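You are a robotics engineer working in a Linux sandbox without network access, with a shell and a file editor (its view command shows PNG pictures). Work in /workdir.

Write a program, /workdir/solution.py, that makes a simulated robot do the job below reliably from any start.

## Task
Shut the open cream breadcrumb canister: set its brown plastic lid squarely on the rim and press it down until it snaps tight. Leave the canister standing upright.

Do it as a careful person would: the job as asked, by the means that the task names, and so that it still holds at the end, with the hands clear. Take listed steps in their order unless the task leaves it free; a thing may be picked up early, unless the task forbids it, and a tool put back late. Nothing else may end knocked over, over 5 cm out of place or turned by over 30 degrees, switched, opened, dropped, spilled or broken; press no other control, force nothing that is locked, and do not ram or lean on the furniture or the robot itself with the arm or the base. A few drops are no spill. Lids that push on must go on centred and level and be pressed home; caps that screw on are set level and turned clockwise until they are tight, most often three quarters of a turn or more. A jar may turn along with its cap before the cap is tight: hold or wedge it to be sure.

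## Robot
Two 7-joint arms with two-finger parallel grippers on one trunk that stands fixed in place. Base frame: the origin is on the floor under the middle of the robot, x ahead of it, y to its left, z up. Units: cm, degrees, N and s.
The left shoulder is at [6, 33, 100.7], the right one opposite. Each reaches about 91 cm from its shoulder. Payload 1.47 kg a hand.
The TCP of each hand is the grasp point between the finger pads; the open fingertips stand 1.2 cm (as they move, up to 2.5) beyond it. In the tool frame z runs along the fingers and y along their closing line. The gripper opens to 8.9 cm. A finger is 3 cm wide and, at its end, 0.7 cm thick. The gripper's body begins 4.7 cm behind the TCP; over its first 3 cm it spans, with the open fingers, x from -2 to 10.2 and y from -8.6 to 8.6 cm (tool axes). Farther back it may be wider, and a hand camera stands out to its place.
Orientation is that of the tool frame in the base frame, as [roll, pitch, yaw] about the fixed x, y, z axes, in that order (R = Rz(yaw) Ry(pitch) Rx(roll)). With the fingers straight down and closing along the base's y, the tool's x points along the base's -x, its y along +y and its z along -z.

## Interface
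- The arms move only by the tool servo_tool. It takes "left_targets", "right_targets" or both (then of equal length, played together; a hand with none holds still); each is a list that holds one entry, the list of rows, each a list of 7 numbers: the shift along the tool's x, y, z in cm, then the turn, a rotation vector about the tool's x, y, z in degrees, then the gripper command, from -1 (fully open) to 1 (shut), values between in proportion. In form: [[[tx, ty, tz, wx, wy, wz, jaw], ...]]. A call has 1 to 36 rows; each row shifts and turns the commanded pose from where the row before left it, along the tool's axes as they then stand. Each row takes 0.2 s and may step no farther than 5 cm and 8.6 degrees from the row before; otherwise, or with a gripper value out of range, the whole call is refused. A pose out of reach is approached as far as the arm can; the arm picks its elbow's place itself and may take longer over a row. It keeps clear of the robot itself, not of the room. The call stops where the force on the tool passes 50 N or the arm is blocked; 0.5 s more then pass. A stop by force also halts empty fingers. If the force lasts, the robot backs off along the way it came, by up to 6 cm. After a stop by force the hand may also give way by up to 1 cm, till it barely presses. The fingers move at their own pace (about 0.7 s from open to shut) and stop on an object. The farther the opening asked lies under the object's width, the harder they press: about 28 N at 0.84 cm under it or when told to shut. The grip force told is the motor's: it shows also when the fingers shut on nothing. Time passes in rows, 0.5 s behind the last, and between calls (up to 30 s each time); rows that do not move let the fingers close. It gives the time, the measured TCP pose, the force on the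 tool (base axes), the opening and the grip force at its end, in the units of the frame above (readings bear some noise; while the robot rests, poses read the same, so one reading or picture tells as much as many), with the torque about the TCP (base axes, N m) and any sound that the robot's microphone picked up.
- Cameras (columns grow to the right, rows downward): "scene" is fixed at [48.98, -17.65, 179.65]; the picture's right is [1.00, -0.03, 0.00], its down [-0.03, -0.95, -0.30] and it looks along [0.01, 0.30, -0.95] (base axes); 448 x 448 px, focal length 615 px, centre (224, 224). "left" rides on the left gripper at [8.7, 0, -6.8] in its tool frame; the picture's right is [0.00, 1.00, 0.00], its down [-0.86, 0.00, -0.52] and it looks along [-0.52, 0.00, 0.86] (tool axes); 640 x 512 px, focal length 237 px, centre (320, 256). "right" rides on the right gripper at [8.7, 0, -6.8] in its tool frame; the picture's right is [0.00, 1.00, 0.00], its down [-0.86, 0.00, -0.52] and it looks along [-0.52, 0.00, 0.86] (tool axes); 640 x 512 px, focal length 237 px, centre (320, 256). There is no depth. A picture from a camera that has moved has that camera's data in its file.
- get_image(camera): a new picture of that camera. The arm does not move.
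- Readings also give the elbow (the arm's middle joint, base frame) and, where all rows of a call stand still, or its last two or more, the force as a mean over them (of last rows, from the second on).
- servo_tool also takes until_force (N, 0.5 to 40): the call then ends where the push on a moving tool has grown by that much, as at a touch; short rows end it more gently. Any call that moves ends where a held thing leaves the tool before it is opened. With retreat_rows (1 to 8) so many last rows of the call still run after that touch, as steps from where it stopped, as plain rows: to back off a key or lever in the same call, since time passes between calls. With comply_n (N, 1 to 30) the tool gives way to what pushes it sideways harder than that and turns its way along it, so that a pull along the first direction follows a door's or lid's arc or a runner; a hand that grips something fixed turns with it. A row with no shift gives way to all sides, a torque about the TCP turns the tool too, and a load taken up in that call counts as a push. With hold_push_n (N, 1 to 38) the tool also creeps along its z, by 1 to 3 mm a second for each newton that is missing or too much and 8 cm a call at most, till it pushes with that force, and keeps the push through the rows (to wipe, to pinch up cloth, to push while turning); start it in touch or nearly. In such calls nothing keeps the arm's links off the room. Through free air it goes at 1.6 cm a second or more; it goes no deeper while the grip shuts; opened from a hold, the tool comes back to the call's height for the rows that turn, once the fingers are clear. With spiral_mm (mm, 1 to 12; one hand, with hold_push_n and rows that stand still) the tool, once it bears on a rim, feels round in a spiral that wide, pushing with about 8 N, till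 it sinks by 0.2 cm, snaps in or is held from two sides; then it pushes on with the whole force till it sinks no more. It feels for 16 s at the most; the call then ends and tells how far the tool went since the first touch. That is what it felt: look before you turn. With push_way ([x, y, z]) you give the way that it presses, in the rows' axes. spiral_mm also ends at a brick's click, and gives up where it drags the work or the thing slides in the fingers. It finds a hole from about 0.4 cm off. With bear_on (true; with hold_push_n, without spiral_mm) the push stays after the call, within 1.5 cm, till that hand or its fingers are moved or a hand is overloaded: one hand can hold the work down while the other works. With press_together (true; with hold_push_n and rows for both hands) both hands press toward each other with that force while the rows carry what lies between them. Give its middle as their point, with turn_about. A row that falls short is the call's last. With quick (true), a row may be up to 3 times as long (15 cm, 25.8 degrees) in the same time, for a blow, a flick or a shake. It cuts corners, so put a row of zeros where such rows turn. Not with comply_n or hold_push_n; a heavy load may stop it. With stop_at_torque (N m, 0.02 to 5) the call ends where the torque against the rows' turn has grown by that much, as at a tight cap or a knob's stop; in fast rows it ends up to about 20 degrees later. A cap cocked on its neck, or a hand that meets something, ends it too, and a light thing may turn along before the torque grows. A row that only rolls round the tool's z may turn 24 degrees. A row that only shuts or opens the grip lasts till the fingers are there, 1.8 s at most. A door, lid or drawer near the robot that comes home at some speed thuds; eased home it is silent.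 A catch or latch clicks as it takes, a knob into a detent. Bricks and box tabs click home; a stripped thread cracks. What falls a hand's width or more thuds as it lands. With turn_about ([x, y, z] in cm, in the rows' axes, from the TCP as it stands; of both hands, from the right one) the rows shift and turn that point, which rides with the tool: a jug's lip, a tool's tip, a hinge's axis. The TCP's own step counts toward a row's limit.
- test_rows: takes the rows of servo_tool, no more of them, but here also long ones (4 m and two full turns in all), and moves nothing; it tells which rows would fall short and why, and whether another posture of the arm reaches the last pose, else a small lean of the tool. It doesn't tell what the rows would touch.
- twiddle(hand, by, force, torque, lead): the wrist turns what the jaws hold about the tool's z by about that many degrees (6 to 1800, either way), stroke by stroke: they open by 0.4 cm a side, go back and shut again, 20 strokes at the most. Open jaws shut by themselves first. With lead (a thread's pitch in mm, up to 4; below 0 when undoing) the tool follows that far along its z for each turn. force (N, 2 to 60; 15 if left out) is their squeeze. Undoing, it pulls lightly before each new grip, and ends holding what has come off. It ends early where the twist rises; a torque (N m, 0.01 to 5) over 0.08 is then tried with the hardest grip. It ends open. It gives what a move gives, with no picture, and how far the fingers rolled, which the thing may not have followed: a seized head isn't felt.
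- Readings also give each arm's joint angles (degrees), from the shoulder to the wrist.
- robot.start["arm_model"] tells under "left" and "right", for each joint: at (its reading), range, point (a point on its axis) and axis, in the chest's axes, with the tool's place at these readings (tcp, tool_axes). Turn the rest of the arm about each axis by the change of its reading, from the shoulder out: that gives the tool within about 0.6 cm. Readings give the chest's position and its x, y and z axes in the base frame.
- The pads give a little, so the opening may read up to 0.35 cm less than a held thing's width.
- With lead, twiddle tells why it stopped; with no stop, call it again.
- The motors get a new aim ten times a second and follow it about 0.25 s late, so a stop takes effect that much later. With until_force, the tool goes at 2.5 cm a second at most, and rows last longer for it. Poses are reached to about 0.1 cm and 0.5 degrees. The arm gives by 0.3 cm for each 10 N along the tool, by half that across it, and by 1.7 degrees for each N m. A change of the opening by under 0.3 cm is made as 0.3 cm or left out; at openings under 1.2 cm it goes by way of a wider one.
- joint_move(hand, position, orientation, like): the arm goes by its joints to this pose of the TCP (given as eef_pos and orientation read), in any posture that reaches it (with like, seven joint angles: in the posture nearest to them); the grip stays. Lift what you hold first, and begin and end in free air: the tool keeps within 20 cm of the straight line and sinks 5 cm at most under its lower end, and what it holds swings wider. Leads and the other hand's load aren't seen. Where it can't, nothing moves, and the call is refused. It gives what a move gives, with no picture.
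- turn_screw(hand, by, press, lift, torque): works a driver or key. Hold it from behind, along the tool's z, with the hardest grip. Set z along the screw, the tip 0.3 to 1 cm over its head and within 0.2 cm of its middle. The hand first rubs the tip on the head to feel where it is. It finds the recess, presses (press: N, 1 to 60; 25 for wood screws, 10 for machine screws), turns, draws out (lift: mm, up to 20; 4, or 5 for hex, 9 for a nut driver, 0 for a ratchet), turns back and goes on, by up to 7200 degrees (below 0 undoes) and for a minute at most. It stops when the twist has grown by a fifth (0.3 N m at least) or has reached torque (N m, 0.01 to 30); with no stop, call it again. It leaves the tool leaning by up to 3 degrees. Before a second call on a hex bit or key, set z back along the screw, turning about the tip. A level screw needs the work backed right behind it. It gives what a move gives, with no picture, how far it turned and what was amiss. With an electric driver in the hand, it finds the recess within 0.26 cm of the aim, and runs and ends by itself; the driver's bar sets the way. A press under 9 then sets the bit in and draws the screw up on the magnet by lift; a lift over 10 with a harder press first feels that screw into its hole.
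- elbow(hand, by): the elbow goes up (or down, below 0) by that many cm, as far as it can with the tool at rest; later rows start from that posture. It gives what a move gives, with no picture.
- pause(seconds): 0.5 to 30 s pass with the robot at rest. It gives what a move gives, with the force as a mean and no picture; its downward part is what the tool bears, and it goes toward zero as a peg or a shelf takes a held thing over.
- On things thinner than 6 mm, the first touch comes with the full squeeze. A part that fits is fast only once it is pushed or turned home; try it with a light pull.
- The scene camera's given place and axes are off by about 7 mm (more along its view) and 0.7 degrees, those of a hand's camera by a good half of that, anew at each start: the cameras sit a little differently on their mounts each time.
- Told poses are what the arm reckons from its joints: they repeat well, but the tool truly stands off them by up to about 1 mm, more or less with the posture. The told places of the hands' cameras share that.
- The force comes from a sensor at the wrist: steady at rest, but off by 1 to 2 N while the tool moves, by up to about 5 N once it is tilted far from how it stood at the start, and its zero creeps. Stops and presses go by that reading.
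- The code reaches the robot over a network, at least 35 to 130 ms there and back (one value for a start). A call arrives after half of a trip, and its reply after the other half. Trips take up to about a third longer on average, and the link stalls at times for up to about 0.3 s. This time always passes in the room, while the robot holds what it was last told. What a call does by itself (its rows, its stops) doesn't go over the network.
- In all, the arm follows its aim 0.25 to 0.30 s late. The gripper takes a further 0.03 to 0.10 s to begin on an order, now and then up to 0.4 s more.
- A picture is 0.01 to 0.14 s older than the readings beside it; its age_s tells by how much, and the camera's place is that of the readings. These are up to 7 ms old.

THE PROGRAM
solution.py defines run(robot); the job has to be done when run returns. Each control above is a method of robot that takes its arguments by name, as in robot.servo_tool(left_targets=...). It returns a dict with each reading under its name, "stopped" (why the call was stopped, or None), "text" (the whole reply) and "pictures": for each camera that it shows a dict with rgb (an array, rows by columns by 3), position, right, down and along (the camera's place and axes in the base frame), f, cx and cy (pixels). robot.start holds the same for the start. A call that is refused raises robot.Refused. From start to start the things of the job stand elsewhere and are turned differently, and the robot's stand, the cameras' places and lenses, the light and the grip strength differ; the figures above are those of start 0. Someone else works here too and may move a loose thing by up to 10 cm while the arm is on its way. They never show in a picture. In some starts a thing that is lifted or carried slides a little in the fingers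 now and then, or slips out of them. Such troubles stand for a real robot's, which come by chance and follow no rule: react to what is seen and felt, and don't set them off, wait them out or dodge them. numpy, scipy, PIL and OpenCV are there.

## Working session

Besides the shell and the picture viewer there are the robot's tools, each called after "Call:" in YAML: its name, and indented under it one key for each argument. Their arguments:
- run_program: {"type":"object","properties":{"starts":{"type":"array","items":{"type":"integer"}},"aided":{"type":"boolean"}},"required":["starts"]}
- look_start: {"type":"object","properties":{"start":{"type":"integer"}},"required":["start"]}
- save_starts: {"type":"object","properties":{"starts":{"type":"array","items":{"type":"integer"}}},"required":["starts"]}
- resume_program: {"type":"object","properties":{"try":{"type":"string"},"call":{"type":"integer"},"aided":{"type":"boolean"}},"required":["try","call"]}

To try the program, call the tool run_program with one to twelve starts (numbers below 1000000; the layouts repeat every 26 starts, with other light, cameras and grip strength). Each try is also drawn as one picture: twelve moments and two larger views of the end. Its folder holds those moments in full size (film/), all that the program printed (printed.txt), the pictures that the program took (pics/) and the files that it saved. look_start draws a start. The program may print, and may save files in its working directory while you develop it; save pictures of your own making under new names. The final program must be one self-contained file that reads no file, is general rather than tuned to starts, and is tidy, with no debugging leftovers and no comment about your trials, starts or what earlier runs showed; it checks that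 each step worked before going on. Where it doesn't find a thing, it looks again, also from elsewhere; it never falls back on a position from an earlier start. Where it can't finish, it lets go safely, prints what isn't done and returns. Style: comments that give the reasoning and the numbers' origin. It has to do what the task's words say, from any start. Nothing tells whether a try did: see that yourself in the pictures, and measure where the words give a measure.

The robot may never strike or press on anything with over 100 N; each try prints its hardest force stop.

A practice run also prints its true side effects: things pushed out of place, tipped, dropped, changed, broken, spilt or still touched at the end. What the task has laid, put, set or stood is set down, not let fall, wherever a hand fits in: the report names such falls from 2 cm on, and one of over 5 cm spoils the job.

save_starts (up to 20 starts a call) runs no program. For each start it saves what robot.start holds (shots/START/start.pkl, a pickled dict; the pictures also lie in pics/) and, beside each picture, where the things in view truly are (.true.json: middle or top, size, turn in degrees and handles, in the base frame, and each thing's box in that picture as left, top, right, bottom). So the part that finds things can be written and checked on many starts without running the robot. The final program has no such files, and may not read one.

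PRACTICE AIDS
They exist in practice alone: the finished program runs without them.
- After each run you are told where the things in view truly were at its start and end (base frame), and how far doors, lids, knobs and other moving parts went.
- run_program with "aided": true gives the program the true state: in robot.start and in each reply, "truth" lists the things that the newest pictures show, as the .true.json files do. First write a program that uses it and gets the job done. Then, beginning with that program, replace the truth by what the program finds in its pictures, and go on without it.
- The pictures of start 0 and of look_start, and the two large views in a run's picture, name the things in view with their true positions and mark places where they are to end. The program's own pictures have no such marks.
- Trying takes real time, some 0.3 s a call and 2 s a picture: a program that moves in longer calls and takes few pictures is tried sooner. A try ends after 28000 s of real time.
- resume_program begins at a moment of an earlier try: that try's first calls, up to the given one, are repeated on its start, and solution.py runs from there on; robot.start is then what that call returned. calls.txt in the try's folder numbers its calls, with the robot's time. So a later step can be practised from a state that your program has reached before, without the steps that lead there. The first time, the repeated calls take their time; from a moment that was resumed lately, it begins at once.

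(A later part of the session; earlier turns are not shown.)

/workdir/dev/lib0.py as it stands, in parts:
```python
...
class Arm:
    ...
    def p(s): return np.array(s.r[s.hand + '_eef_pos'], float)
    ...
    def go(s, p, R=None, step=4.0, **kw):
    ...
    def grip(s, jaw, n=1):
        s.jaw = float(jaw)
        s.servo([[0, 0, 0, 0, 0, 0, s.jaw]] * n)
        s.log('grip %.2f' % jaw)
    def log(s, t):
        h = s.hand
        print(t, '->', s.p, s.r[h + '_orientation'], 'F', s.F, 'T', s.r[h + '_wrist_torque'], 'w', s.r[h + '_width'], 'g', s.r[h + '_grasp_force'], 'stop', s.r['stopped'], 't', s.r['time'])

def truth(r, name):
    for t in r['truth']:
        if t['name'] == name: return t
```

```bash
cd /workdir/runs/002_start0; ls . pics; cut -c1-260 printed.txt | head -70; cat calls.txt | cut -c1-200 | head
```

```text
.:
calls.txt
film
film.png
pics
printed.txt
solution.py

pics:
000_left.json
000_left.png
000_right.json
000_right.png
000_scene.json
000_scene.png
003_right.json
003_right.png
040_left.json
040_left.png
042_left.json
042_left.png
044_left.json
044_left.png
[{'name': 'breadcrumb canister', 'centre': [67.5, 14.9, 96.0], 'size': [8.4, 8.4, 12.0], 'yaw': 174.0, 'tilt': 0, 'foot_top_z': [90.0, 102.0]}, {'name': 'breadcrumb canister lid', 'centre': [55.9, -10.6, 90.4], 'size': [9.1, 8.9, 0.9], 'yaw': -135.0, 'tilt': 0
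go [ 53.9 -10.6 100. ] -> [ 53.91 -10.64 100.03] [-180.0, 0.0, 179.9] F [0.1 0.  0.1] T [0.0, 0.0, 0.01] w 8.88 g 0.0 stop None t 2.0
time: 2.0
left_eef_pos: [35.88, 15.61, 125.74]
left_orientation: [-180.0, 0.0, -180.0]
left_wrist_force: [0.0, 0.0, 0.1]
left_wrist_torque: [0.0, 0.01, -0.01]
left_width: 8.88
left_grasp_force: 0.0
left_joint angles: [33.2, -13.8, -2.2, 81.8, -0.6, 112.0, -149.2]
left_elbow: [4.5, 34.2, 130.4]
right_eef_pos: [53.91, -10.64, 100.03]
right_orientation: [-180.0, 0.0, 179.9]
right_wrist_force: [0.1, 0.0, 0.1]
right_wrist_torque: [0.0, 0.0, 0.01]
right_width: 8.88
right_grasp_force: 0.0
right_joint angles: [36.8, 10.5, -12.9, 98.8, 2.4, 71.0, -156.6]
right_elbow: [15.0, -27.71, 128.58]
right joints allow a turn about the tool's z of: [340.0, -20.0]
chest position: [-0.02, 0.0, 100.68]
chest axes: [[1.0, 0.0, 0.0001], [0.0, 1.0, 0.0], [-0.0001, 0.0, 1.0]]
dict_keys(['stopped', 'text', 'time', 'left_eef_pos', 'left_orientation', 'left_wrist_force', 'left_wrist_torque', 'left_width', 'left_grasp_force', 'left_joint angles', 'left_elbow', 'right_eef_pos', 'right_orientation', 'right_wrist_force', 'right_wrist_torq
go [ 53.9 -10.6  94. ] -> [ 53.94 -10.61  93.98] [-180.0, 0.1, 180.0] F [-0.4  0.   0.5] T [-0.01, -0.05, 0.01] w 8.88 g 0.1 stop None t 3.0
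go [ 45.9 -10.6  96. ] -> [ 45.82 -10.62  95.95] [-180.0, 0.2, 180.0] F [-0.1  0.   0. ] T [0.0, -0.01, 0.0] w 8.88 g 0.0 stop None t 4.5
grip -1.00 -> [ 45.86 -10.62  95.95] [-180.0, 0.1, 180.0] F [-0.1 -0.1  0.2] T [0.01, -0.02, 0.0] w 8.88 g 0.0 stop None t 5.3
go [ 45.9 -10.6  90. ] -> [ 45.87 -10.56  91.29] [180.0, -0.4, 179.9] F [-0.1 -0.1  0.2] T [-0.02, -0.01, 0.01] w 8.88 g 0.4 stop stopped in row 18 (right hand): the force on the tool changed by as much as was asked; the commanded pose now lies on the row's li
pause -> [ 45.87 -10.55  91.29] [180.0, -0.4, -180.0] F [-0.2 -0.1  0. ] T [0.01, -0.03, 0.01] w 8.88 g 0.0 stop None t 10.6
go [ 45.9 -10.6  94. ] -> [ 45.89 -10.65  94.04] [-180.0, 0.2, 179.9] F [-0.2 -0.1  0.2] T [0.01, -0.05, 0.0] w 8.88 g 0.1 stop None t 11.6
grip -0.90 -> [ 45.87 -10.64  94.02] [-180.0, 0.1, -180.0] F [-0.2  0.2 -0.2] T [-0.03, -0.03, 0.0] w 8.48 g 0.0 stop None t 12.4
go [ 45.9 -10.6  90. ] -> [ 45.94 -10.62  91.44] [-180.0, 0.1, -180.0] F [-0.3  0.2  0.8] T [0.0, -0.01, 0.0] w 8.52 g 0.2 stop stopped in row 11 (right hand): the force on the tool changed by as much as was asked; the commanded pose now lies on the row's line
pause -> [ 45.94 -10.62  91.44] [-180.0, 0.1, -180.0] F [-0.2  0.3  0.5] T [0.0, 0.0, 0.0] w 8.52 g 0.0 stop None t 16.4
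go [ 45.9 -10.6  94. ] -> [ 45.82 -10.7   93.98] [-180.0, 0.2, 179.9] F [-0.1 -0.5 -0.1] T [0.07, -0.01, 0.0] w 8.48 g 0.0 stop None t 17.2
grip -0.80 -> [ 45.79 -10.62  93.98] [-180.0, 0.2, -180.0] F [0.  0.  0.1] T [0.01, 0.01, 0.0] w 8.0 g 0.1 stop None t 18.4
go [ 45.9 -10.6  90. ] -> [ 45.94 -10.6   91.61] [-180.0, 0.1, 179.9] F [-0.5  0.1  0.3] T [0.0, -0.07, 0.0] w 8.0 g 0.1 stop stopped in row 11 (right hand): the force on the tool changed by as much as was asked; the commanded pose now lies on the row's line, 
pause -> [ 45.94 -10.61  91.61] [-180.0, 0.1, -180.0] F [-0.2  0.   0.1] T [0.0, -0.01, 0.0] w 8.0 g 0.1 stop None t 22.3
go [ 45.9 -10.6  94. ] -> [ 45.88 -10.68  94.  ] [-180.0, -0.3, 180.0] F [ 0.1 -0.2 -0.5] T [0.03, 0.02, 0.0] w 8.0 g 0.1 stop None t 23.1
grip -0.60 -> [ 45.88 -10.67  94.03] [-180.0, -0.3, 180.0] F [-0.3  0.2 -0.3] T [-0.03, -0.04, 0.0] w 7.08 g 0.1 stop None t 24.1
go [ 45.9 -10.6  90. ] -> [ 45.89 -10.51  91.92] [-180.0, -0.3, 179.9] F [0.  0.2 0.6] T [-0.01, 0.02, 0.01] w 7.08 g 0.0 stop stopped in row 9 (right hand): the force on the tool changed by as much as was asked; the commanded pose now lies on the row's line, 
pause -> [ 45.9  -10.52  91.92] [-180.0, -0.3, 180.0] F [-0.5  0.2  0. ] T [-0.02, -0.06, 0.01] w 7.08 g 0.1 stop None t 27.7
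go [ 45.9 -10.6  94. ] -> [ 45.81 -10.64  94.01] [180.0, 0.2, 180.0] F [-0.5 -0.3 -0.2] T [0.05, -0.06, -0.01] w 7.08 g 0.0 stop None t 28.6
grip 0.00 -> [ 45.84 -10.63  94.02] [180.0, 0.2, 180.0] F [-0.1  0.1 -0.4] T [0.0, -0.02, -0.01] w 4.4 g 0.1 stop None t 29.8
go [ 45.9 -10.6  90. ] -> [ 45.86 -10.59  92.42] [180.0, 0.2, 180.0] F [-0.4 -0.1  0.5] T [0.01, -0.02, 0.0] w 4.4 g 0.0 stop stopped in row 7 (right hand): the force on the tool changed by as much as was asked; the commanded pose now lies on the row's line, a
pause -> [ 45.86 -10.59  92.42] [180.0, 0.2, 180.0] F [-0.2 -0.2  0.1] T [0.04, -0.02, 0.0] w 4.4 g 0.0 stop None t 33.0
go [ 45.9 -10.6  94. ] -> [ 45.92 -10.64  94.01] [180.0, 0.2, 180.0] F [ 0.2 -0.3 -0.2] T [0.04, 0.03, 0.01] w 4.4 g 0.0 stop None t 33.8
grip 1.00 -> [ 45.91 -10.61  94.02] [-180.0, 0.0, 180.0] F [ 0.  -0.1 -0.3] T [0.0, -0.01, 0.0] w 0.0 g 18.0 stop None t 35.0
go [ 45.9 -10.6  90. ] -> [ 45.91 -10.62  92.49] [-180.0, 0.0, 180.0] F [0.  0.  0.2] T [-0.01, 0.01, 0.0] w 0.0 g 18.2 stop stopped in row 7 (right hand): the force on the tool changed by as much as was asked; the commanded pose now lies on the row's line, as
pause -> [ 45.92 -10.62  92.49] [-180.0, 0.0, 180.0] F [-0.2 -0.1  0. ] T [0.01, -0.02, 0.01] w 0.0 g 18.7 stop None t 38.2
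go [ 45.9 -10.6  94. ] -> [ 45.86 -10.65  94.02] [-180.0, 0.0, 180.0] F [-0.3 -0.1  0.1] T [0.01, -0.04, -0.01] w 0.0 g 18.4 stop None t 39.1
grip -1.00 -> [ 45.89 -10.62  94.03] [-180.0, 0.0, 180.0] F [-0.2 -0.4 -0.3] T [0.06, -0.03, -0.01] w 8.88 g 0.1 stop None t 40.5
go [ 45.9 -10.6 112. ] -> [ 45.89 -10.62 111.94] [-180.0, 0.1, 180.0] F [ 0.1  0.1 -0.7] T [0.0, 0.0, 0.0] w 8.88 g 0.2 stop None t 42.1
go [ 67.5  14.9 110. ] -> [ 65.78  14.96 110.72] [-180.0, 0.0, -180.0] F [-0.2 -0.4  0.1] T [0.05, -0.02, -0.02] w 8.88 g 0.3 stop None t 44.8
go [ 65.5  14.9 105. ] -> [ 65.43  14.89 105.01] [-180.0, -0.1, -180.0] F [ 0.  -0.2 -0.1] T [0.03, 0.01, 0.0] w 8.88 g 0.1 stop None t 46.2
go [ 57.5  14.9 105. ] -> [ 57.51  14.94 105.04] [-180.0, 0.1, -180.0] F [-0.4 -0.2  0.4] T [0.02, -0.04, -0.03] w 8.88 g 0.0 stop None t 47.4
1 2.0 s servo_tool
2 3.0 s servo_tool
3 3.1 s get_image
4 4.5 s servo_tool
5 5.3 s servo_tool
6 9.4 s servo_tool
7 10.6 s pause
8 11.6 s servo_tool
9 12.4 s servo_tool
10 15.2 s servo_tool
```

View /workdir/runs/002_start0/film.png

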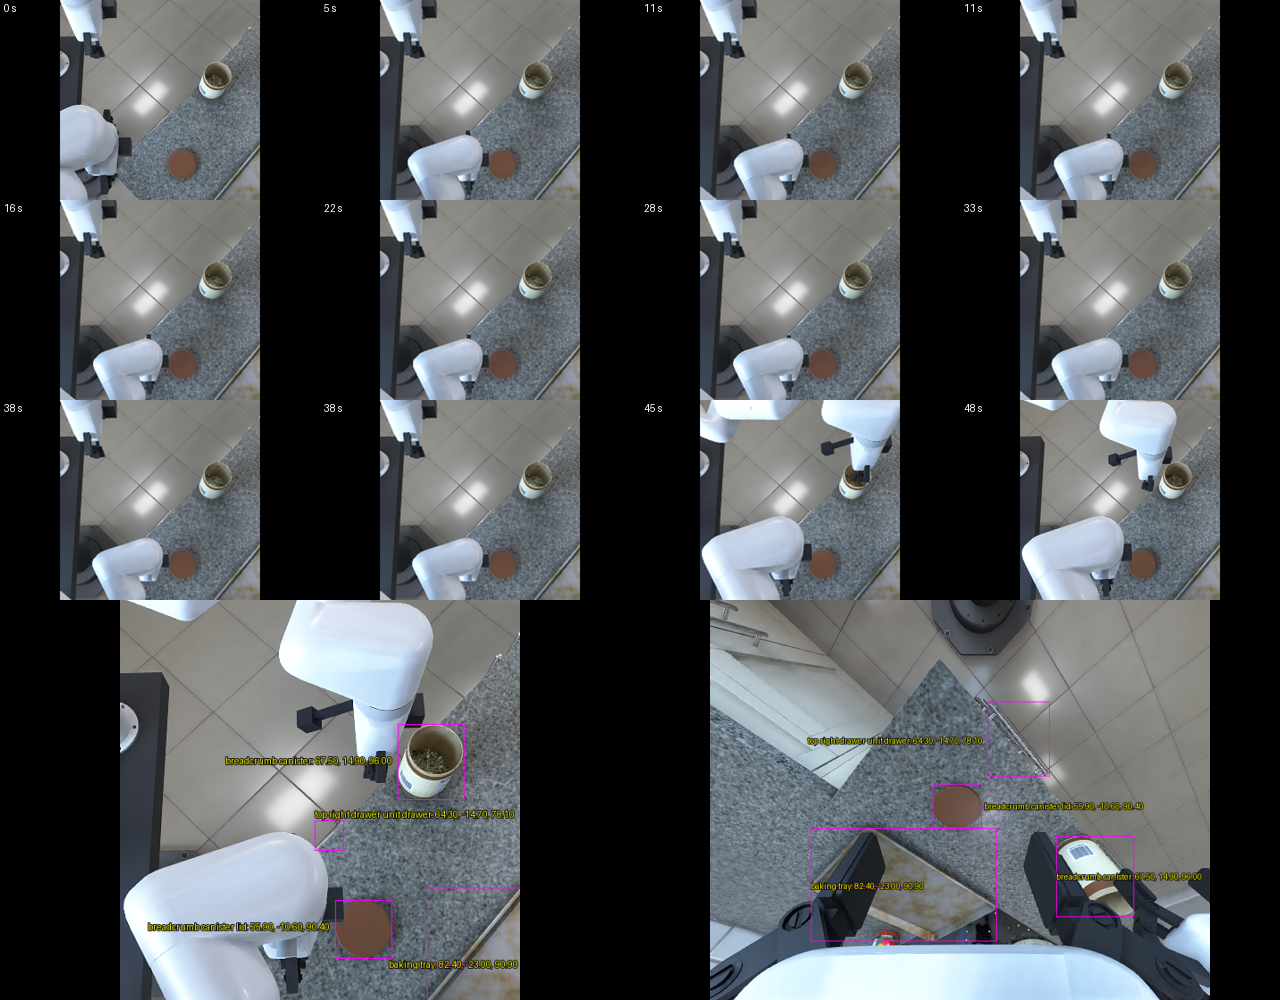

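```bash
cd /workdir/runs/002_start0/pics; python3 -c "
import cv2,numpy as np
ims=[cv2.imread(f) for f in ['003_right.png','040_left.png','042_left.png','044_left.png']]
M=np.vstack([np.hstack(ims[:2]),np.hstack(ims[2:])])
cv2.imwrite('/workdir/tmp/m.png',cv2.resize(M,None,fx=1.5,fy=1.5,interpolation=cv2.INTER_CUBIC))
"; cat 003_right.json
```

```text
{"position": [45.32, -10.64, 100.78], "right": [-0.0007, 1.0, -0.0015], "down": [0.8557, 0.0014, 0.5174], "along": [0.5174, -0.0009, -0.8557], "f": 236.9, "cx": 320.0, "cy": 256.0, "age_s": 0.036}
```

View /workdir/tmp/m.png

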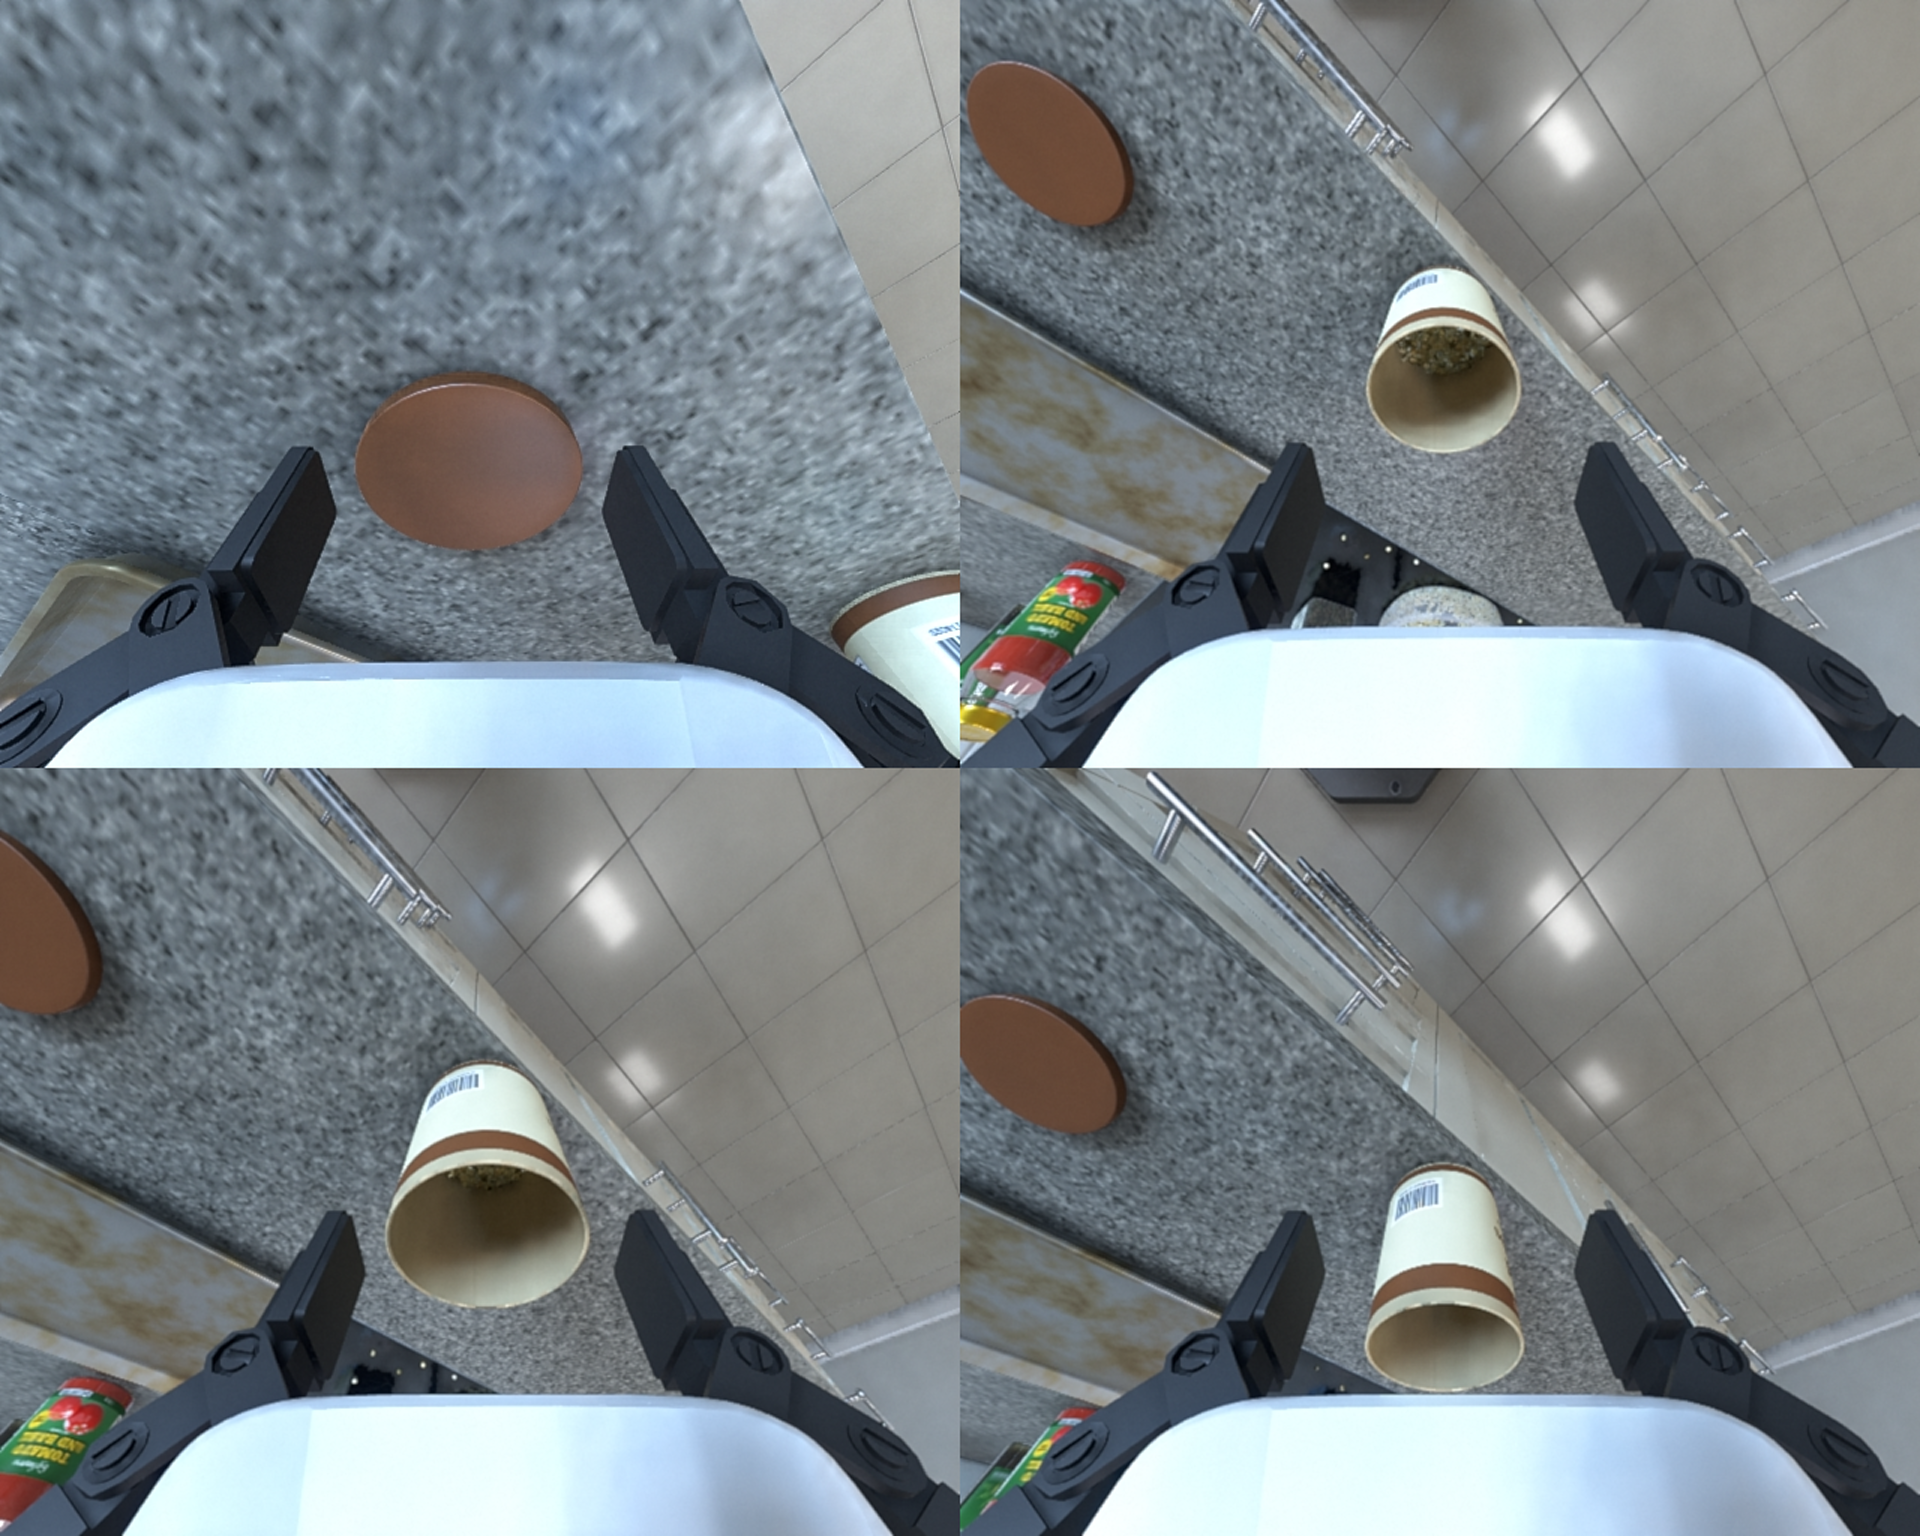

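```bash
cd /workdir; cat >> dev/lib0.py <<'EOF'

def lean(yaw, th):
    y, t = np.radians(yaw), np.radians(th)
    a = np.array([np.cos(y), np.sin(y), 0]); up = np.array([0, 0, 1.])
    z = a * np.sin(t) - up * np.cos(t); x = a * np.cos(t) + up * np.sin(t)
    return np.column_stack([x, np.cross(z, x), z])
def rpy(R): return [float(v) for v in Rot.from_matrix(R).as_euler('xyz', degrees=True)]
def tip(w): return float(np.interp(w, [0, 4.4, 7.08, 8.0, 8.5, 8.88], [2.49, 2.42, 1.92, 1.61, 1.44, 1.29]))
def hor(yaw): return np.array([np.cos(np.radians(yaw)), np.sin(np.radians(yaw)), 0])
UP = np.array([0, 0, 1.])
LID = 'breadcrumb canister lid'; CAN = 'breadcrumb canister'
def jaw_of(w): return float(np.clip(1 - 2 * w / 8.88, -1, 1))
EOF
cat > dev/e2.py <<'EOF'
def run(robot):
    lid = np.array(truth(robot.start, LID)['centre'])
    A = Arm(robot, 'right')
    yaw, th = 25, 45
    R = lean(yaw, th)
    A.r = robot.joint_move(hand='right', position=list(map(float, lid - 8 * hor(yaw) + 14 * UP)), orientation=rpy(R)); A.log('jm')
    print(A.r['right_joint angles'], A.r['right_elbow'])
    r = robot.get_image(camera='right'); print(r.keys()); print(truth(r, LID))
    # find the counter
    A.go(lid - 9 * hor(yaw) + 3 * UP, R)
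    A.go(lid - 9 * hor(yaw), R, step=0.2, until_force=2)
    z0 = A.p[2]
    print('touch z', z0)
    for yaw, d in ((25, 2.0), (25, 1.6), (33, 1.6), (41, 1.6), (25, 1.2), (33, 1.2), (41, 1.2)):
        print('==== yaw', yaw, 'd', d)
        R = lean(yaw, th); a = hor(yaw)
        t = np.radians(th)
        front = -1.5 * np.cos(t) + 1.4 * np.sin(t) + 0.75 / np.tan(t)
        g = lid - (d + front) * a; g[2] = z0 + 0.25
        A.go(g - 3 * a + 2 * UP, R)
        A.go(g - 3 * a, R, step=1)
        A.go(g, R, step=0.5)
        print(truth(robot.get_image(camera='right'), LID))
        A.grip(1)
        print(truth(robot.get_image(camera='right'), LID))
        A.go(g + 1.5 * UP, R, step=0.5)
        print(truth(robot.get_image(camera='right'), LID))
        A.go(g, R, step=0.5)
        A.grip(-1)
        A.go(g - 4 * a, R, step=1)
        t = truth(robot.get_image(camera='right'), LID); print(t)
        lid = np.array(t['centre'])
EOF
cat dev/lib0.py dev/e2.py > solution.py
```

```text
(no output)
```

Call:
run_program:
  starts: [0]
  aided: true

```text
start 0: the program ran to its end; ended at 92 s after 88 calls; force stops 1, the hardest at 50 N; side effects: none; picture: runs/003_start0/film.png
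truly, at the start (base frame, cm): breadcrumb canister middle [67.5, 14.9, 96.0], turned 174.0 degrees; breadcrumb canister lid middle [55.9, -10.6, 90.4], turned -135.0 degrees
truly, at the end (base frame, cm): breadcrumb canister middle [67.5, 14.9, 96.0], turned 174.0 degrees; breadcrumb canister lid middle [68.7, -2.4, 90.4], turned -133.0 degrees; top right drawer unit drawer middle [64.3, -14.7, 78.1], slid to 0.0 (shut 0.0, open 47.5); baking tray middle [82.4, -23.0, 90.9], turned -135.0 degrees; second right drawer unit drawer middle [64.3, -14.7, 63.7], slid to 0.0 (shut 0.0, open 47.5); third right drawer unit drawer middle [64.3, -14.7, 49.3], slid to 0.0 (shut 0.0, open 47.5)
truly, parts that move: top right drawer unit drawer slides from 0 (shut) to 475 (open) mm: 0 at the start, 0 to 0 on the way, 0 at the end; second right drawer unit drawer slides from 0 (shut) to 475 (open) mm: 0 at the start, 0 to 0 on the way, 0 at the end; third right drawer unit drawer slides from 0 (shut) to 475 (open) mm: 0 at the start, 0 to 0 on the way, 0 at the end
67.22 -3.72 93.72] -> [67.21 -3.68 93.72] [-179.7, -44.8, 32.8] F [-0.4 -2.   0.8] T [0.15, 0.04, 0.15] w 8.32 g 27.4 stop None t 76.4
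{'name': 'breadcrumb canister lid', 'centre': [68.8, -2.5, 92.0], 'size': [9.1, 8.9, 0.9], 'yaw': -132.0, 'tilt': 0, 'foot_top_z': [91.5, 92.5]}
go [67.22 -3.72 92.22] -> [67.24 -3.72 92.23] [179.4, -45.0, 33.0] F [-0.3 -1.9  1.1] T [0.15, 0.06, 0.16] w 8.32 g 27.2 stop None t 77.9
grip -1.00 -> [67.24 -3.72 92.23] [179.4, -45.0, 33.0] F [-0.1 -1.7  1.2] T [0.11, 0.1, 0.15] w 8.88 g 0.0 stop None t 79.0
go [63.87 -5.9  92.22] -> [63.88 -5.91 92.14] [-179.7, -45.0, 32.8] F [-0.4 -1.6  0.8] T [0.13, 0.04, 0.12] w 8.88 g 0.1 stop None t 80.6
{'name': 'breadcrumb canister lid', 'centre': [68.8, -2.6, 90.4], 'size': [9.1, 8.9, 0.9], 'yaw': -133.0, 'tilt': 0, 'foot_top_z': [90.0, 90.9]}
==== yaw 41 d 1.2
go [65.12 -5.8  94.22] -> [65.05 -5.83 94.28] [179.6, -45.2, 41.3] F [-0.4 -1.2  0.6] T [0.08, 0.0, 0.07] w 8.88 g 0.0 stop None t 81.7
go [65.12 -5.8  92.22] -> [65.12 -5.74 92.24] [-179.8, -44.9, 40.9] F [-0.1 -1.3  0.5] T [0.09, 0.03, 0.1] w 8.88 g 0.0 stop None t 82.9
go [67.38 -3.83 92.22] -> [67.44 -3.82 92.17] [-179.8, -44.8, 40.9] F [-0.4 -1.7  0.8] T [0.11, 0.03, 0.12] w 8.88 g 0.1 stop None t 84.7
{'name': 'breadcrumb canister lid', 'centre': [68.8, -2.6, 90.4], 'size': [9.1, 8.9, 0.9], 'yaw': -133.0, 'tilt': 0, 'foot_top_z': [90.0, 90.9]}
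grip 1.00 -> [67.43 -3.84 92.2 ] [-179.8, -44.9, 40.9] F [-0.6 -1.5  0.6] T [0.11, -0.01, 0.08] w 8.32 g 27.8 stop None t 86.4
{'name': 'breadcrumb canister lid', 'centre': [68.8, -2.5, 90.5], 'size': [9.1, 8.9, 0.9], 'yaw': -133.0, 'tilt': 0, 'foot_top_z': [90.0, 90.9]}
go [67.38 -3.83 93.72] -> [67.41 -3.9  93.72] [-179.8, -44.9, 40.9] F [-0.6 -1.5  0.7] T [0.1, 0.0, 0.07] w 8.32 g 27.4 stop None t 87.9
{'name': 'breadcrumb canister lid', 'centre': [68.8, -2.5, 92.0], 'size': [9.1, 8.9, 0.9], 'yaw': -133.0, 'tilt': 0, 'foot_top_z': [91.5, 92.4]}
go [67.38 -3.83 92.22] -> [67.36 -3.73 92.22] [179.7, -45.2, 41.2] F [-0.5 -1.7  1.1] T [0.11, 0.03, 0.11] w 8.32 g 28.0 stop None t 89.4
grip -1.00 -> [67.36 -3.73 92.22] [179.7, -45.2, 41.2] F [-0.4 -1.4  1. ] T [0.07, 0.03, 0.09] w 8.88 g 0.1 stop None t 90.4
go [64.36 -6.46 92.22] -> [64.31 -6.48 92.22] [-179.9, -45.0, 40.9] F [-0.6 -1.1  0.7] T [0.06, -0.01, 0.06] w 8.88 g 0.0 stop None t 92.0
{'name': 'breadcrumb canister lid', 'centre': [68.7, -2.4, 90.4], 'size': [9.1, 8.9, 0.9], 'yaw': -133.0, 'tilt': 0, 'foot_top_z': [90.0, 90.9]}
```

```bash
cd /workdir/runs/003_start0; sed -e "s/'name': 'breadcrumb canister lid', //; s/'size': [^]]*], //" printed.txt | cut -c1-220; ls pics | head -30
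```

```text
jm -> [ 48.62 -13.99 104.41] [-179.6, -44.9, 24.7] F [-0.3 -1.8  0.9] T [0.15, 0.06, 0.17] w 8.88 g 0.2 stop None t 2.9
[-14.8, -34.2, 39.6, 146.8, 56.2, 22.6, -42.2] [-5.81, -26.41, 127.19]
dict_keys(['stopped', 'text', 'taken', 'truth', 'pictures'])
{'centre': [55.9, -10.6, 90.4], 'yaw': -135.0, 'tilt': 0, 'foot_top_z': [90.0, 90.9]}
go [ 47.74 -14.4   93.4 ] -> [ 47.78 -14.45  93.37] [179.5, -45.1, 25.6] F [-0.4 -2.2  1.3] T [0.17, 0.08, 0.19] w 8.88 g 0.0 stop None t 4.4
go [ 47.74 -14.4   90.4 ] -> [ 47.85 -14.37  91.97] [179.6, -45.1, 25.5] F [-0.5 -2.4  2.9] T [0.17, 0.14, 0.18] w 8.88 g 0.1 stop stopped in row 9 (right hand): the force on the tool changed by as much as was asked; the
touch z 91.97
==== yaw 25 d 2.0
go [ 50.75 -13.    94.22] -> [ 50.73 -13.17  94.27] [179.9, -45.1, 24.8] F [-0.6 -2.1  1.1] T [0.17, 0.05, 0.18] w 8.88 g 0.0 stop None t 8.6
go [ 50.75 -13.    92.22] -> [ 50.75 -13.02  92.36] [-179.7, -44.4, 24.8] F [-0.7 -1.9  1.1] T [0.13, 0.03, 0.15] w 8.88 g 0.1 stop None t 9.9
go [ 53.47 -11.73  92.22] -> [ 53.52 -11.63  91.99] [-179.6, -45.4, 24.8] F [-0.4 -2.3  1. ] T [0.19, 0.05, 0.21] w 8.88 g 0.2 stop None t 12.8
{'centre': [55.9, -10.6, 90.4], 'yaw': -135.0, 'tilt': 0, 'foot_top_z': [90.0, 90.9]}
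grip 1.00 -> [ 53.58 -11.61  92.75] [179.7, -45.7, 25.0] F [-0.2 -1.7  1.6] T [0.18, 0.1, 0.2] w 0.0 g 21.3 stop stopped in row 1 (right hand): the force on the tool passed its limit at 50 N (the readings are from after 
{'centre': [59.1, -9.1, 90.4], 'yaw': -151.0, 'tilt': 0, 'foot_top_z': [90.0, 90.9]}
go [ 53.47 -11.73  93.72] -> [ 53.41 -11.75  93.67] [180.0, -45.3, 24.8] F [-0.1 -2.2  1. ] T [0.2, 0.09, 0.22] w 0.0 g 20.9 stop None t 16.3
{'centre': [59.1, -9.1, 90.4], 'yaw': -151.0, 'tilt': 0, 'foot_top_z': [90.0, 90.9]}
go [ 53.47 -11.73  92.22] -> [ 53.5  -11.74  92.77] [-179.7, -45.1, 25.0] F [-5.5 -4.2 14.4] T [0.12, 0.15, 0.17] w 0.0 g 21.0 stop None t 17.6
grip -1.00 -> [ 53.52 -11.75  92.71] [-179.8, -45.1, 25.1] F [-0.3 -1.7  1. ] T [0.14, 0.07, 0.15] w 8.88 g 0.0 stop None t 19.5
go [ 49.85 -13.42  92.22] -> [ 49.89 -13.31  91.95] [179.8, -44.9, 24.9] F [-1.3 -2.7  8.6] T [0.18, 0.13, 0.18] w 8.92 g 0.4 stop None t 21.1
{'centre': [59.1, -9.1, 90.4], 'yaw': -151.0, 'tilt': 0, 'foot_top_z': [90.0, 90.9]}
==== yaw 25 d 1.6
go [ 54.32 -11.33  94.22] -> [ 54.23 -11.38  93.97] [179.7, -44.9, 25.5] F [-0.4 -1.5  1.1] T [0.12, 0.06, 0.14] w 8.88 g 0.0 stop None t 22.5
go [ 54.32 -11.33  92.22] -> [ 54.4  -11.39  92.34] [-179.7, -45.1, 24.4] F [-0.1 -2.3  1.1] T [0.19, 0.09, 0.2] w 8.88 g 0.0 stop None t 23.5
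go [ 57.03 -10.06  92.22] -> [56.93 -9.96 92.12] [179.8, -44.7, 25.3] F [-0.2 -2.   1. ] T [0.17, 0.07, 0.18] w 8.88 g 0.0 stop None t 25.4
{'centre': [59.1, -9.1, 90.4], 'yaw': -151.0, 'tilt': 0, 'foot_top_z': [90.0, 90.9]}
grip 1.00 -> [ 57.12 -10.22  92.73] [180.0, -45.2, 25.2] F [-1.1 -4.6 12.7] T [0.15, 0.05, 0.2] w 0.0 g 22.7 stop None t 27.1
{'centre': [62.5, -6.9, 90.4], 'yaw': -151.0, 'tilt': 0, 'foot_top_z': [90.0, 90.9]}
go [ 57.03 -10.06  93.72] -> [56.86 -9.81 93.09] [-179.8, -44.6, 25.1] F [-0.4 -1.9  1. ] T [0.17, 0.05, 0.16] w 0.0 g 22.9 stop None t 28.4
{'centre': [62.5, -6.9, 90.4], 'yaw': -151.0, 'tilt': 0, 'foot_top_z': [90.0, 90.9]}
go [ 57.03 -10.06  92.22] -> [56.97 -9.95 92.73] [-179.8, -45.3, 24.7] F [-6.4 -2.4 13.1] T [0.16, 0.19, 0.2] w 0.0 g 22.4 stop None t 29.5
grip -1.00 -> [56.98 -9.95 92.71] [-179.8, -45.3, 24.6] F [-0.2 -2.1  0.9] T [0.18, 0.08, 0.19] w 8.84 g 0.0 stop None t 31.4
go [ 53.41 -11.75  92.22] -> [ 53.53 -11.94  91.93] [179.9, -44.8, 25.3] F [ 1.2 -1.8  3.3] T [0.15, 0.07, 0.22] w 8.88 g 0.5 stop None t 33.0
{'centre': [62.5, -6.9, 90.4], 'yaw': -151.0, 'tilt': 0, 'foot_top_z': [90.0, 90.9]}
==== yaw 33 d 1.6
go [58.07 -9.78 94.22] -> [57.98 -9.69 94.03] [179.6, -44.5, 32.8] F [-0.3 -1.6  0.6] T [0.13, 0.02, 0.13] w 8.84 g 0.0 stop None t 34.1
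go [58.07 -9.78 92.22] -> [58.11 -9.8  92.26] [-179.9, -45.5, 33.0] F [-0.5 -1.6  0.8] T [0.12, 0.02, 0.11] w 8.84 g 0.1 stop None t 35.1
go [60.59 -8.14 92.22] -> [60.55 -8.11 92.26] [-180.0, -44.7, 33.1] F [-0.7 -1.7  0.8] T [0.13, -0.01, 0.11] w 8.84 g 0.1 stop None t 37.0
{'centre': [62.5, -6.9, 90.4], 'yaw': -151.0, 'tilt': 0, 'foot_top_z': [90.0, 90.9]}
grip 1.00 -> [60.7  -8.22 92.75] [179.8, -45.1, 33.2] F [-2.3 -2.7  9.6] T [0.13, 0.04, 0.12] w 0.0 g 22.8 stop None t 38.6
{'centre': [65.8, -5.0, 90.4], 'yaw': -134.0, 'tilt': 0, 'foot_top_z': [90.0, 90.9]}
go [60.59 -8.14 93.72] -> [60.45 -8.03 93.16] [179.9, -44.7, 33.3] F [-0.2 -1.7  0.7] T [0.15, 0.04, 0.14] w 0.0 g 22.7 stop None t 39.8
{'centre': [65.8, -5.0, 90.4], 'yaw': -134.0, 'tilt': 0, 'foot_top_z': [90.0, 90.9]}
go [60.59 -8.14 92.22] -> [60.63 -8.04 92.74] [-179.7, -45.4, 32.6] F [-3.  -1.1  9.1] T [0.19, 0.03, 0.15] w 0.0 g 22.9 stop None t 40.9
grip -1.00 -> [60.64 -8.07 92.66] [-179.6, -45.4, 32.6] F [-0.5 -1.8  0.8] T [0.14, 0.03, 0.12] w 8.84 g 0.0 stop None t 43.0
go [ 57.23 -10.32  92.22] -> [ 57.25 -10.4   91.92] [-179.9, -44.8, 32.8] F [ 0.1 -1.5  2.4] T [0.06, -0.01, 0.14] w 8.88 g 0.0 stop None t 44.6
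{'centre': [65.9, -5.1, 90.4], 'yaw': -133.0, 'tilt': 0, 'foot_top_z': [90.0, 90.9]}
==== yaw 41 d 1.6
go [61.92 -8.56 94.22] -> [61.83 -8.54 94.14] [179.8, -44.6, 41.2] F [-0.1 -1.3  0.8] T [0.1, 0.04, 0.1] w 8.84 g 0.1 stop None t 45.7
go [61.92 -8.56 92.22] -> [61.92 -8.57 92.14] [179.9, -45.3, 41.1] F [-0.4 -1.5  0.5] T [0.12, 0.0, 0.09] w 8.84 g 0.1 stop None t 46.7
go [64.18 -6.6  92.22] -> [64.26 -6.56 92.25] [-179.6, -45.0, 40.8] F [-0.5 -1.2  0.8] T [0.07, -0.01, 0.07] w 8.84 g 0.0 stop None t 48.8
{'centre': [65.9, -5.1, 90.4], 'yaw': -133.0, 'tilt': 0, 'foot_top_z': [90.0, 90.9]}
grip 1.00 -> [64.25 -6.58 92.27] [-179.5, -45.0, 40.8] F [-0.4 -1.1  0.7] T [0.07, 0.01, 0.07] w 8.12 g 27.9 stop None t 50.4
{'centre': [65.9, -5.1, 90.5], 'yaw': -133.0, 'tilt': 0, 'foot_top_z': [90.0, 90.9]}
go [64.18 -6.6  93.72] -> [64.12 -6.57 93.75] [179.5, -45.0, 41.5] F [-0.2 -1.2  0.5] T [0.09, 0.03, 0.08] w 8.12 g 27.9 stop None t 51.8
{'centre': [65.8, -5.1, 91.9], 'yaw': -133.0, 'tilt': 1, 'foot_top_z': [91.4, 92.5]}
go [64.18 -6.6  92.22] -> [64.3  -6.71 92.92] [180.0, -45.5, 40.6] F [-1.4 -2.6  3.6] T [0.09, -0.11, 0.02] w 1.52 g 0.6 stop stopped in row 4 (right hand): the held thing left the tool; the commanded pose is now the mea
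grip -1.00 -> [64.25 -6.75 92.9 ] [-179.8, -45.4, 40.5] F [-0.4 -1.3  0.7] T [0.08, 0.0, 0.08] w 8.88 g 0.1 stop None t 55.9
go [61.16 -9.22 92.22] -> [61.14 -9.17 92.16] [-180.0, -44.8, 41.1] F [-0.4 -1.4  0.6] T [0.1, 0.01, 0.08] w 8.88 g 0.1 stop None t 57.5
{'centre': [68.7, -2.8, 90.4], 'yaw': -133.0, 'tilt': 0, 'foot_top_z': [90.0, 90.9]}
==== yaw 25 d 1.2
go [64.28 -4.86 94.22] -> [64.35 -4.92 94.24] [-179.9, -45.2, 24.8] F [-0.3 -2.4  1.1] T [0.2, 0.07, 0.21] w 8.88 g 0.0 stop None t 59.0
go [64.28 -4.86 92.22] -> [64.23 -4.91 92.23] [-179.9, -45.3, 24.8] F [-0.3 -2.2  1.2] T [0.17, 0.08, 0.2] w 8.88 g 0.0 stop None t 60.3
go [67.   -3.59 92.22] -> [67.03 -3.61 92.21] [179.9, -44.7, 25.4] F [-0.3 -2.4  1.1] T [0.2, 0.07, 0.21] w 8.88 g 0.2 stop None t 62.3
{'centre': [68.7, -2.8, 90.4], 'yaw': -133.0, 'tilt': 0, 'foot_top_z': [90.0, 90.9]}
grip 1.00 -> [67.03 -3.61 92.24] [179.9, -44.8, 25.4] F [-0.6 -2.   1.3] T [0.15, 0.05, 0.16] w 8.28 g 27.9 stop None t 64.0
{'centre': [68.8, -2.7, 90.4], 'yaw': -132.0, 'tilt': 0, 'foot_top_z': [90.0, 90.9]}
go [67.   -3.59 93.72] -> [66.97 -3.53 93.71] [179.8, -44.8, 25.0] F [-0.4 -2.   0.8] T [0.18, 0.04, 0.17] w 8.28 g 28.0 stop None t 65.3
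{'centre': [68.7, -2.6, 91.9], 'yaw': -133.0, 'tilt': 0, 'foot_top_z': [91.5, 92.4]}
go [67.   -3.59 92.22] -> [67.03 -3.6  92.25] [-179.5, -45.1, 24.6] F [-0.6 -1.7  2.2] T [0.14, 0.06, 0.19] w 8.28 g 27.7 stop None t 66.6
grip -1.00 -> [67.01 -3.63 92.21] [-179.6, -45.1, 24.6] F [-0.5 -2.   1.1] T [0.16, 0.06, 0.18] w 8.88 g 0.1 stop None t 67.6
go [63.37 -5.28 92.22] -> [63.34 -5.27 92.22] [179.8, -44.9, 25.2] F [-0.4 -2.   0.6] T [0.19, 0.01, 0.18] w 8.88 g 0.1 stop None t 69.0
{'centre': [68.8, -2.7, 90.4], 'yaw': -133.0, 'tilt': 0, 'foot_top_z': [90.0, 90.9]}
==== yaw 33 d 1.2
go [64.71 -5.36 94.22] -> [64.71 -5.39 94.26] [179.9, -45.2, 33.2] F [-0.7 -2.5  0.7] T [0.19, 0.02, 0.17] w 8.88 g 0.0 stop None t 70.2
go [64.71 -5.36 92.22] -> [64.73 -5.37 92.24] [179.9, -45.3, 33.1] F [-0.5 -1.7  0.9] T [0.13, 0.02, 0.12] w 8.88 g 0.0 stop None t 71.4
go [67.22 -3.72 92.22] -> [67.23 -3.73 92.14] [-179.6, -44.8, 32.9] F [-0.6 -1.8  0.3] T [0.17, -0.04, 0.12] w 8.88 g 0.0 stop None t 73.2
{'centre': [68.8, -2.7, 90.4], 'yaw': -133.0, 'tilt': 0, 'foot_top_z': [90.0, 90.9]}
grip 1.00 -> [67.22 -3.76 92.19] [-179.7, -44.8, 32.9] F [-0.7 -1.7  1. ] T [0.11, 0.01, 0.1] w 8.32 g 28.0 stop None t 74.9
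{'centre': [68.8, -2.6, 90.5], 'yaw': -132.0, 'tilt': 0, 'foot_top_z': [90.0, 90.9]}
go [67.22 -3.72 93.72] -> [67.21 -3.68 93.72] [-179.7, -44.8, 32.8] F [-0.4 -2.   0.8] T [0.15, 0.04, 0.15] w 8.32 g 27.4 stop None t 76.4
{'centre': [68.8, -2.5, 92.0], 'yaw': -132.0, 'tilt': 0, 'foot_top_z': [91.5, 92.5]}
go [67.22 -3.72 92.22] -> [67.24 -3.72 92.23] [179.4, -45.0, 33.0] F [-0.3 -1.9  1.1] T [0.15, 0.06, 0.16] w 8.32 g 27.2 stop None t 77.9
grip -1.00 -> [67.24 -3.72 92.23] [179.4, -45.0, 33.0] F [-0.1 -1.7  1.2] T [0.11, 0.1, 0.15] w 8.88 g 0.0 stop None t 79.0
go [63.87 -5.9  92.22] -> [63.88 -5.91 92.14] [-179.7, -45.0, 32.8] F [-0.4 -1.6  0.8] T [0.13, 0.04, 0.12] w 8.88 g 0.1 stop None t 80.6
{'centre': [68.8, -2.6, 90.4], 'yaw': -133.0, 'tilt': 0, 'foot_top_z': [90.0, 90.9]}
==== yaw 41 d 1.2
go [65.12 -5.8  94.22] -> [65.05 -5.83 94.28] [179.6, -45.2, 41.3] F [-0.4 -1.2  0.6] T [0.08, 0.0, 0.07] w 8.88 g 0.0 stop None t 81.7
go [65.12 -5.8  92.22] -> [65.12 -5.74 92.24] [-179.8, -44.9, 40.9] F [-0.1 -1.3  0.5] T [0.09, 0.03, 0.1] w 8.88 g 0.0 stop None t 82.9
go [67.38 -3.83 92.22] -> [67.44 -3.82 92.17] [-179.8, -44.8, 40.9] F [-0.4 -1.7  0.8] T [0.11, 0.03, 0.12] w 8.88 g 0.1 stop None t 84.7
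{'centre': [68.8, -2.6, 90.4], 'yaw': -133.0, 'tilt': 0, 'foot_top_z': [90.0, 90.9]}
grip 1.00 -> [67.43 -3.84 92.2 ] [-179.8, -44.9, 40.9] F [-0.6 -1.5  0.6] T [0.11, -0.01, 0.08] w 8.32 g 27.8 stop None t 86.4
{'centre': [68.8, -2.5, 90.5], 'yaw': -133.0, 'tilt': 0, 'foot_top_z': [90.0, 90.9]}
go [67.38 -3.83 93.72] -> [67.41 -3.9  93.72] [-179.8, -44.9, 40.9] F [-0.6 -1.5  0.7] T [0.1, 0.0, 0.07] w 8.32 g 27.4 stop None t 87.9
{'centre': [68.8, -2.5, 92.0], 'yaw': -133.0, 'tilt': 0, 'foot_top_z': [91.5, 92.4]}
go [67.38 -3.83 92.22] -> [67.36 -3.73 92.22] [179.7, -45.2, 41.2] F [-0.5 -1.7  1.1] T [0.11, 0.03, 0.11] w 8.32 g 28.0 stop None t 89.4
grip -1.00 -> [67.36 -3.73 92.22] [179.7, -45.2, 41.2] F [-0.4 -1.4  1. ] T [0.07, 0.03, 0.09] w 8.88 g 0.1 stop None t 90.4
go [64.36 -6.46 92.22] -> [64.31 -6.48 92.22] [-179.9, -45.0, 40.9] F [-0.6 -1.1  0.7] T [0.06, -0.01, 0.06] w 8.88 g 0.0 stop None t 92.0
{'centre': [68.7, -2.4, 90.4], 'yaw': -133.0, 'tilt': 0, 'foot_top_z': [90.0, 90.9]}
000_left.json
000_left.png
000_right.json
000_right.png
000_scene.json
000_scene.png
002_right.json
002_right.png
010_right.json
010_right.png
012_right.json
012_right.png
014_right.json
014_right.png
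019_right.json
019_right.png
024_right.json
024_right.png
026_right.json
026_right.png
028_right.json
028_right.png
033_right.json
033_right.png
038_right.json
038_right.png
040_right.json
040_right.png
042_right.json
042_right.png
```

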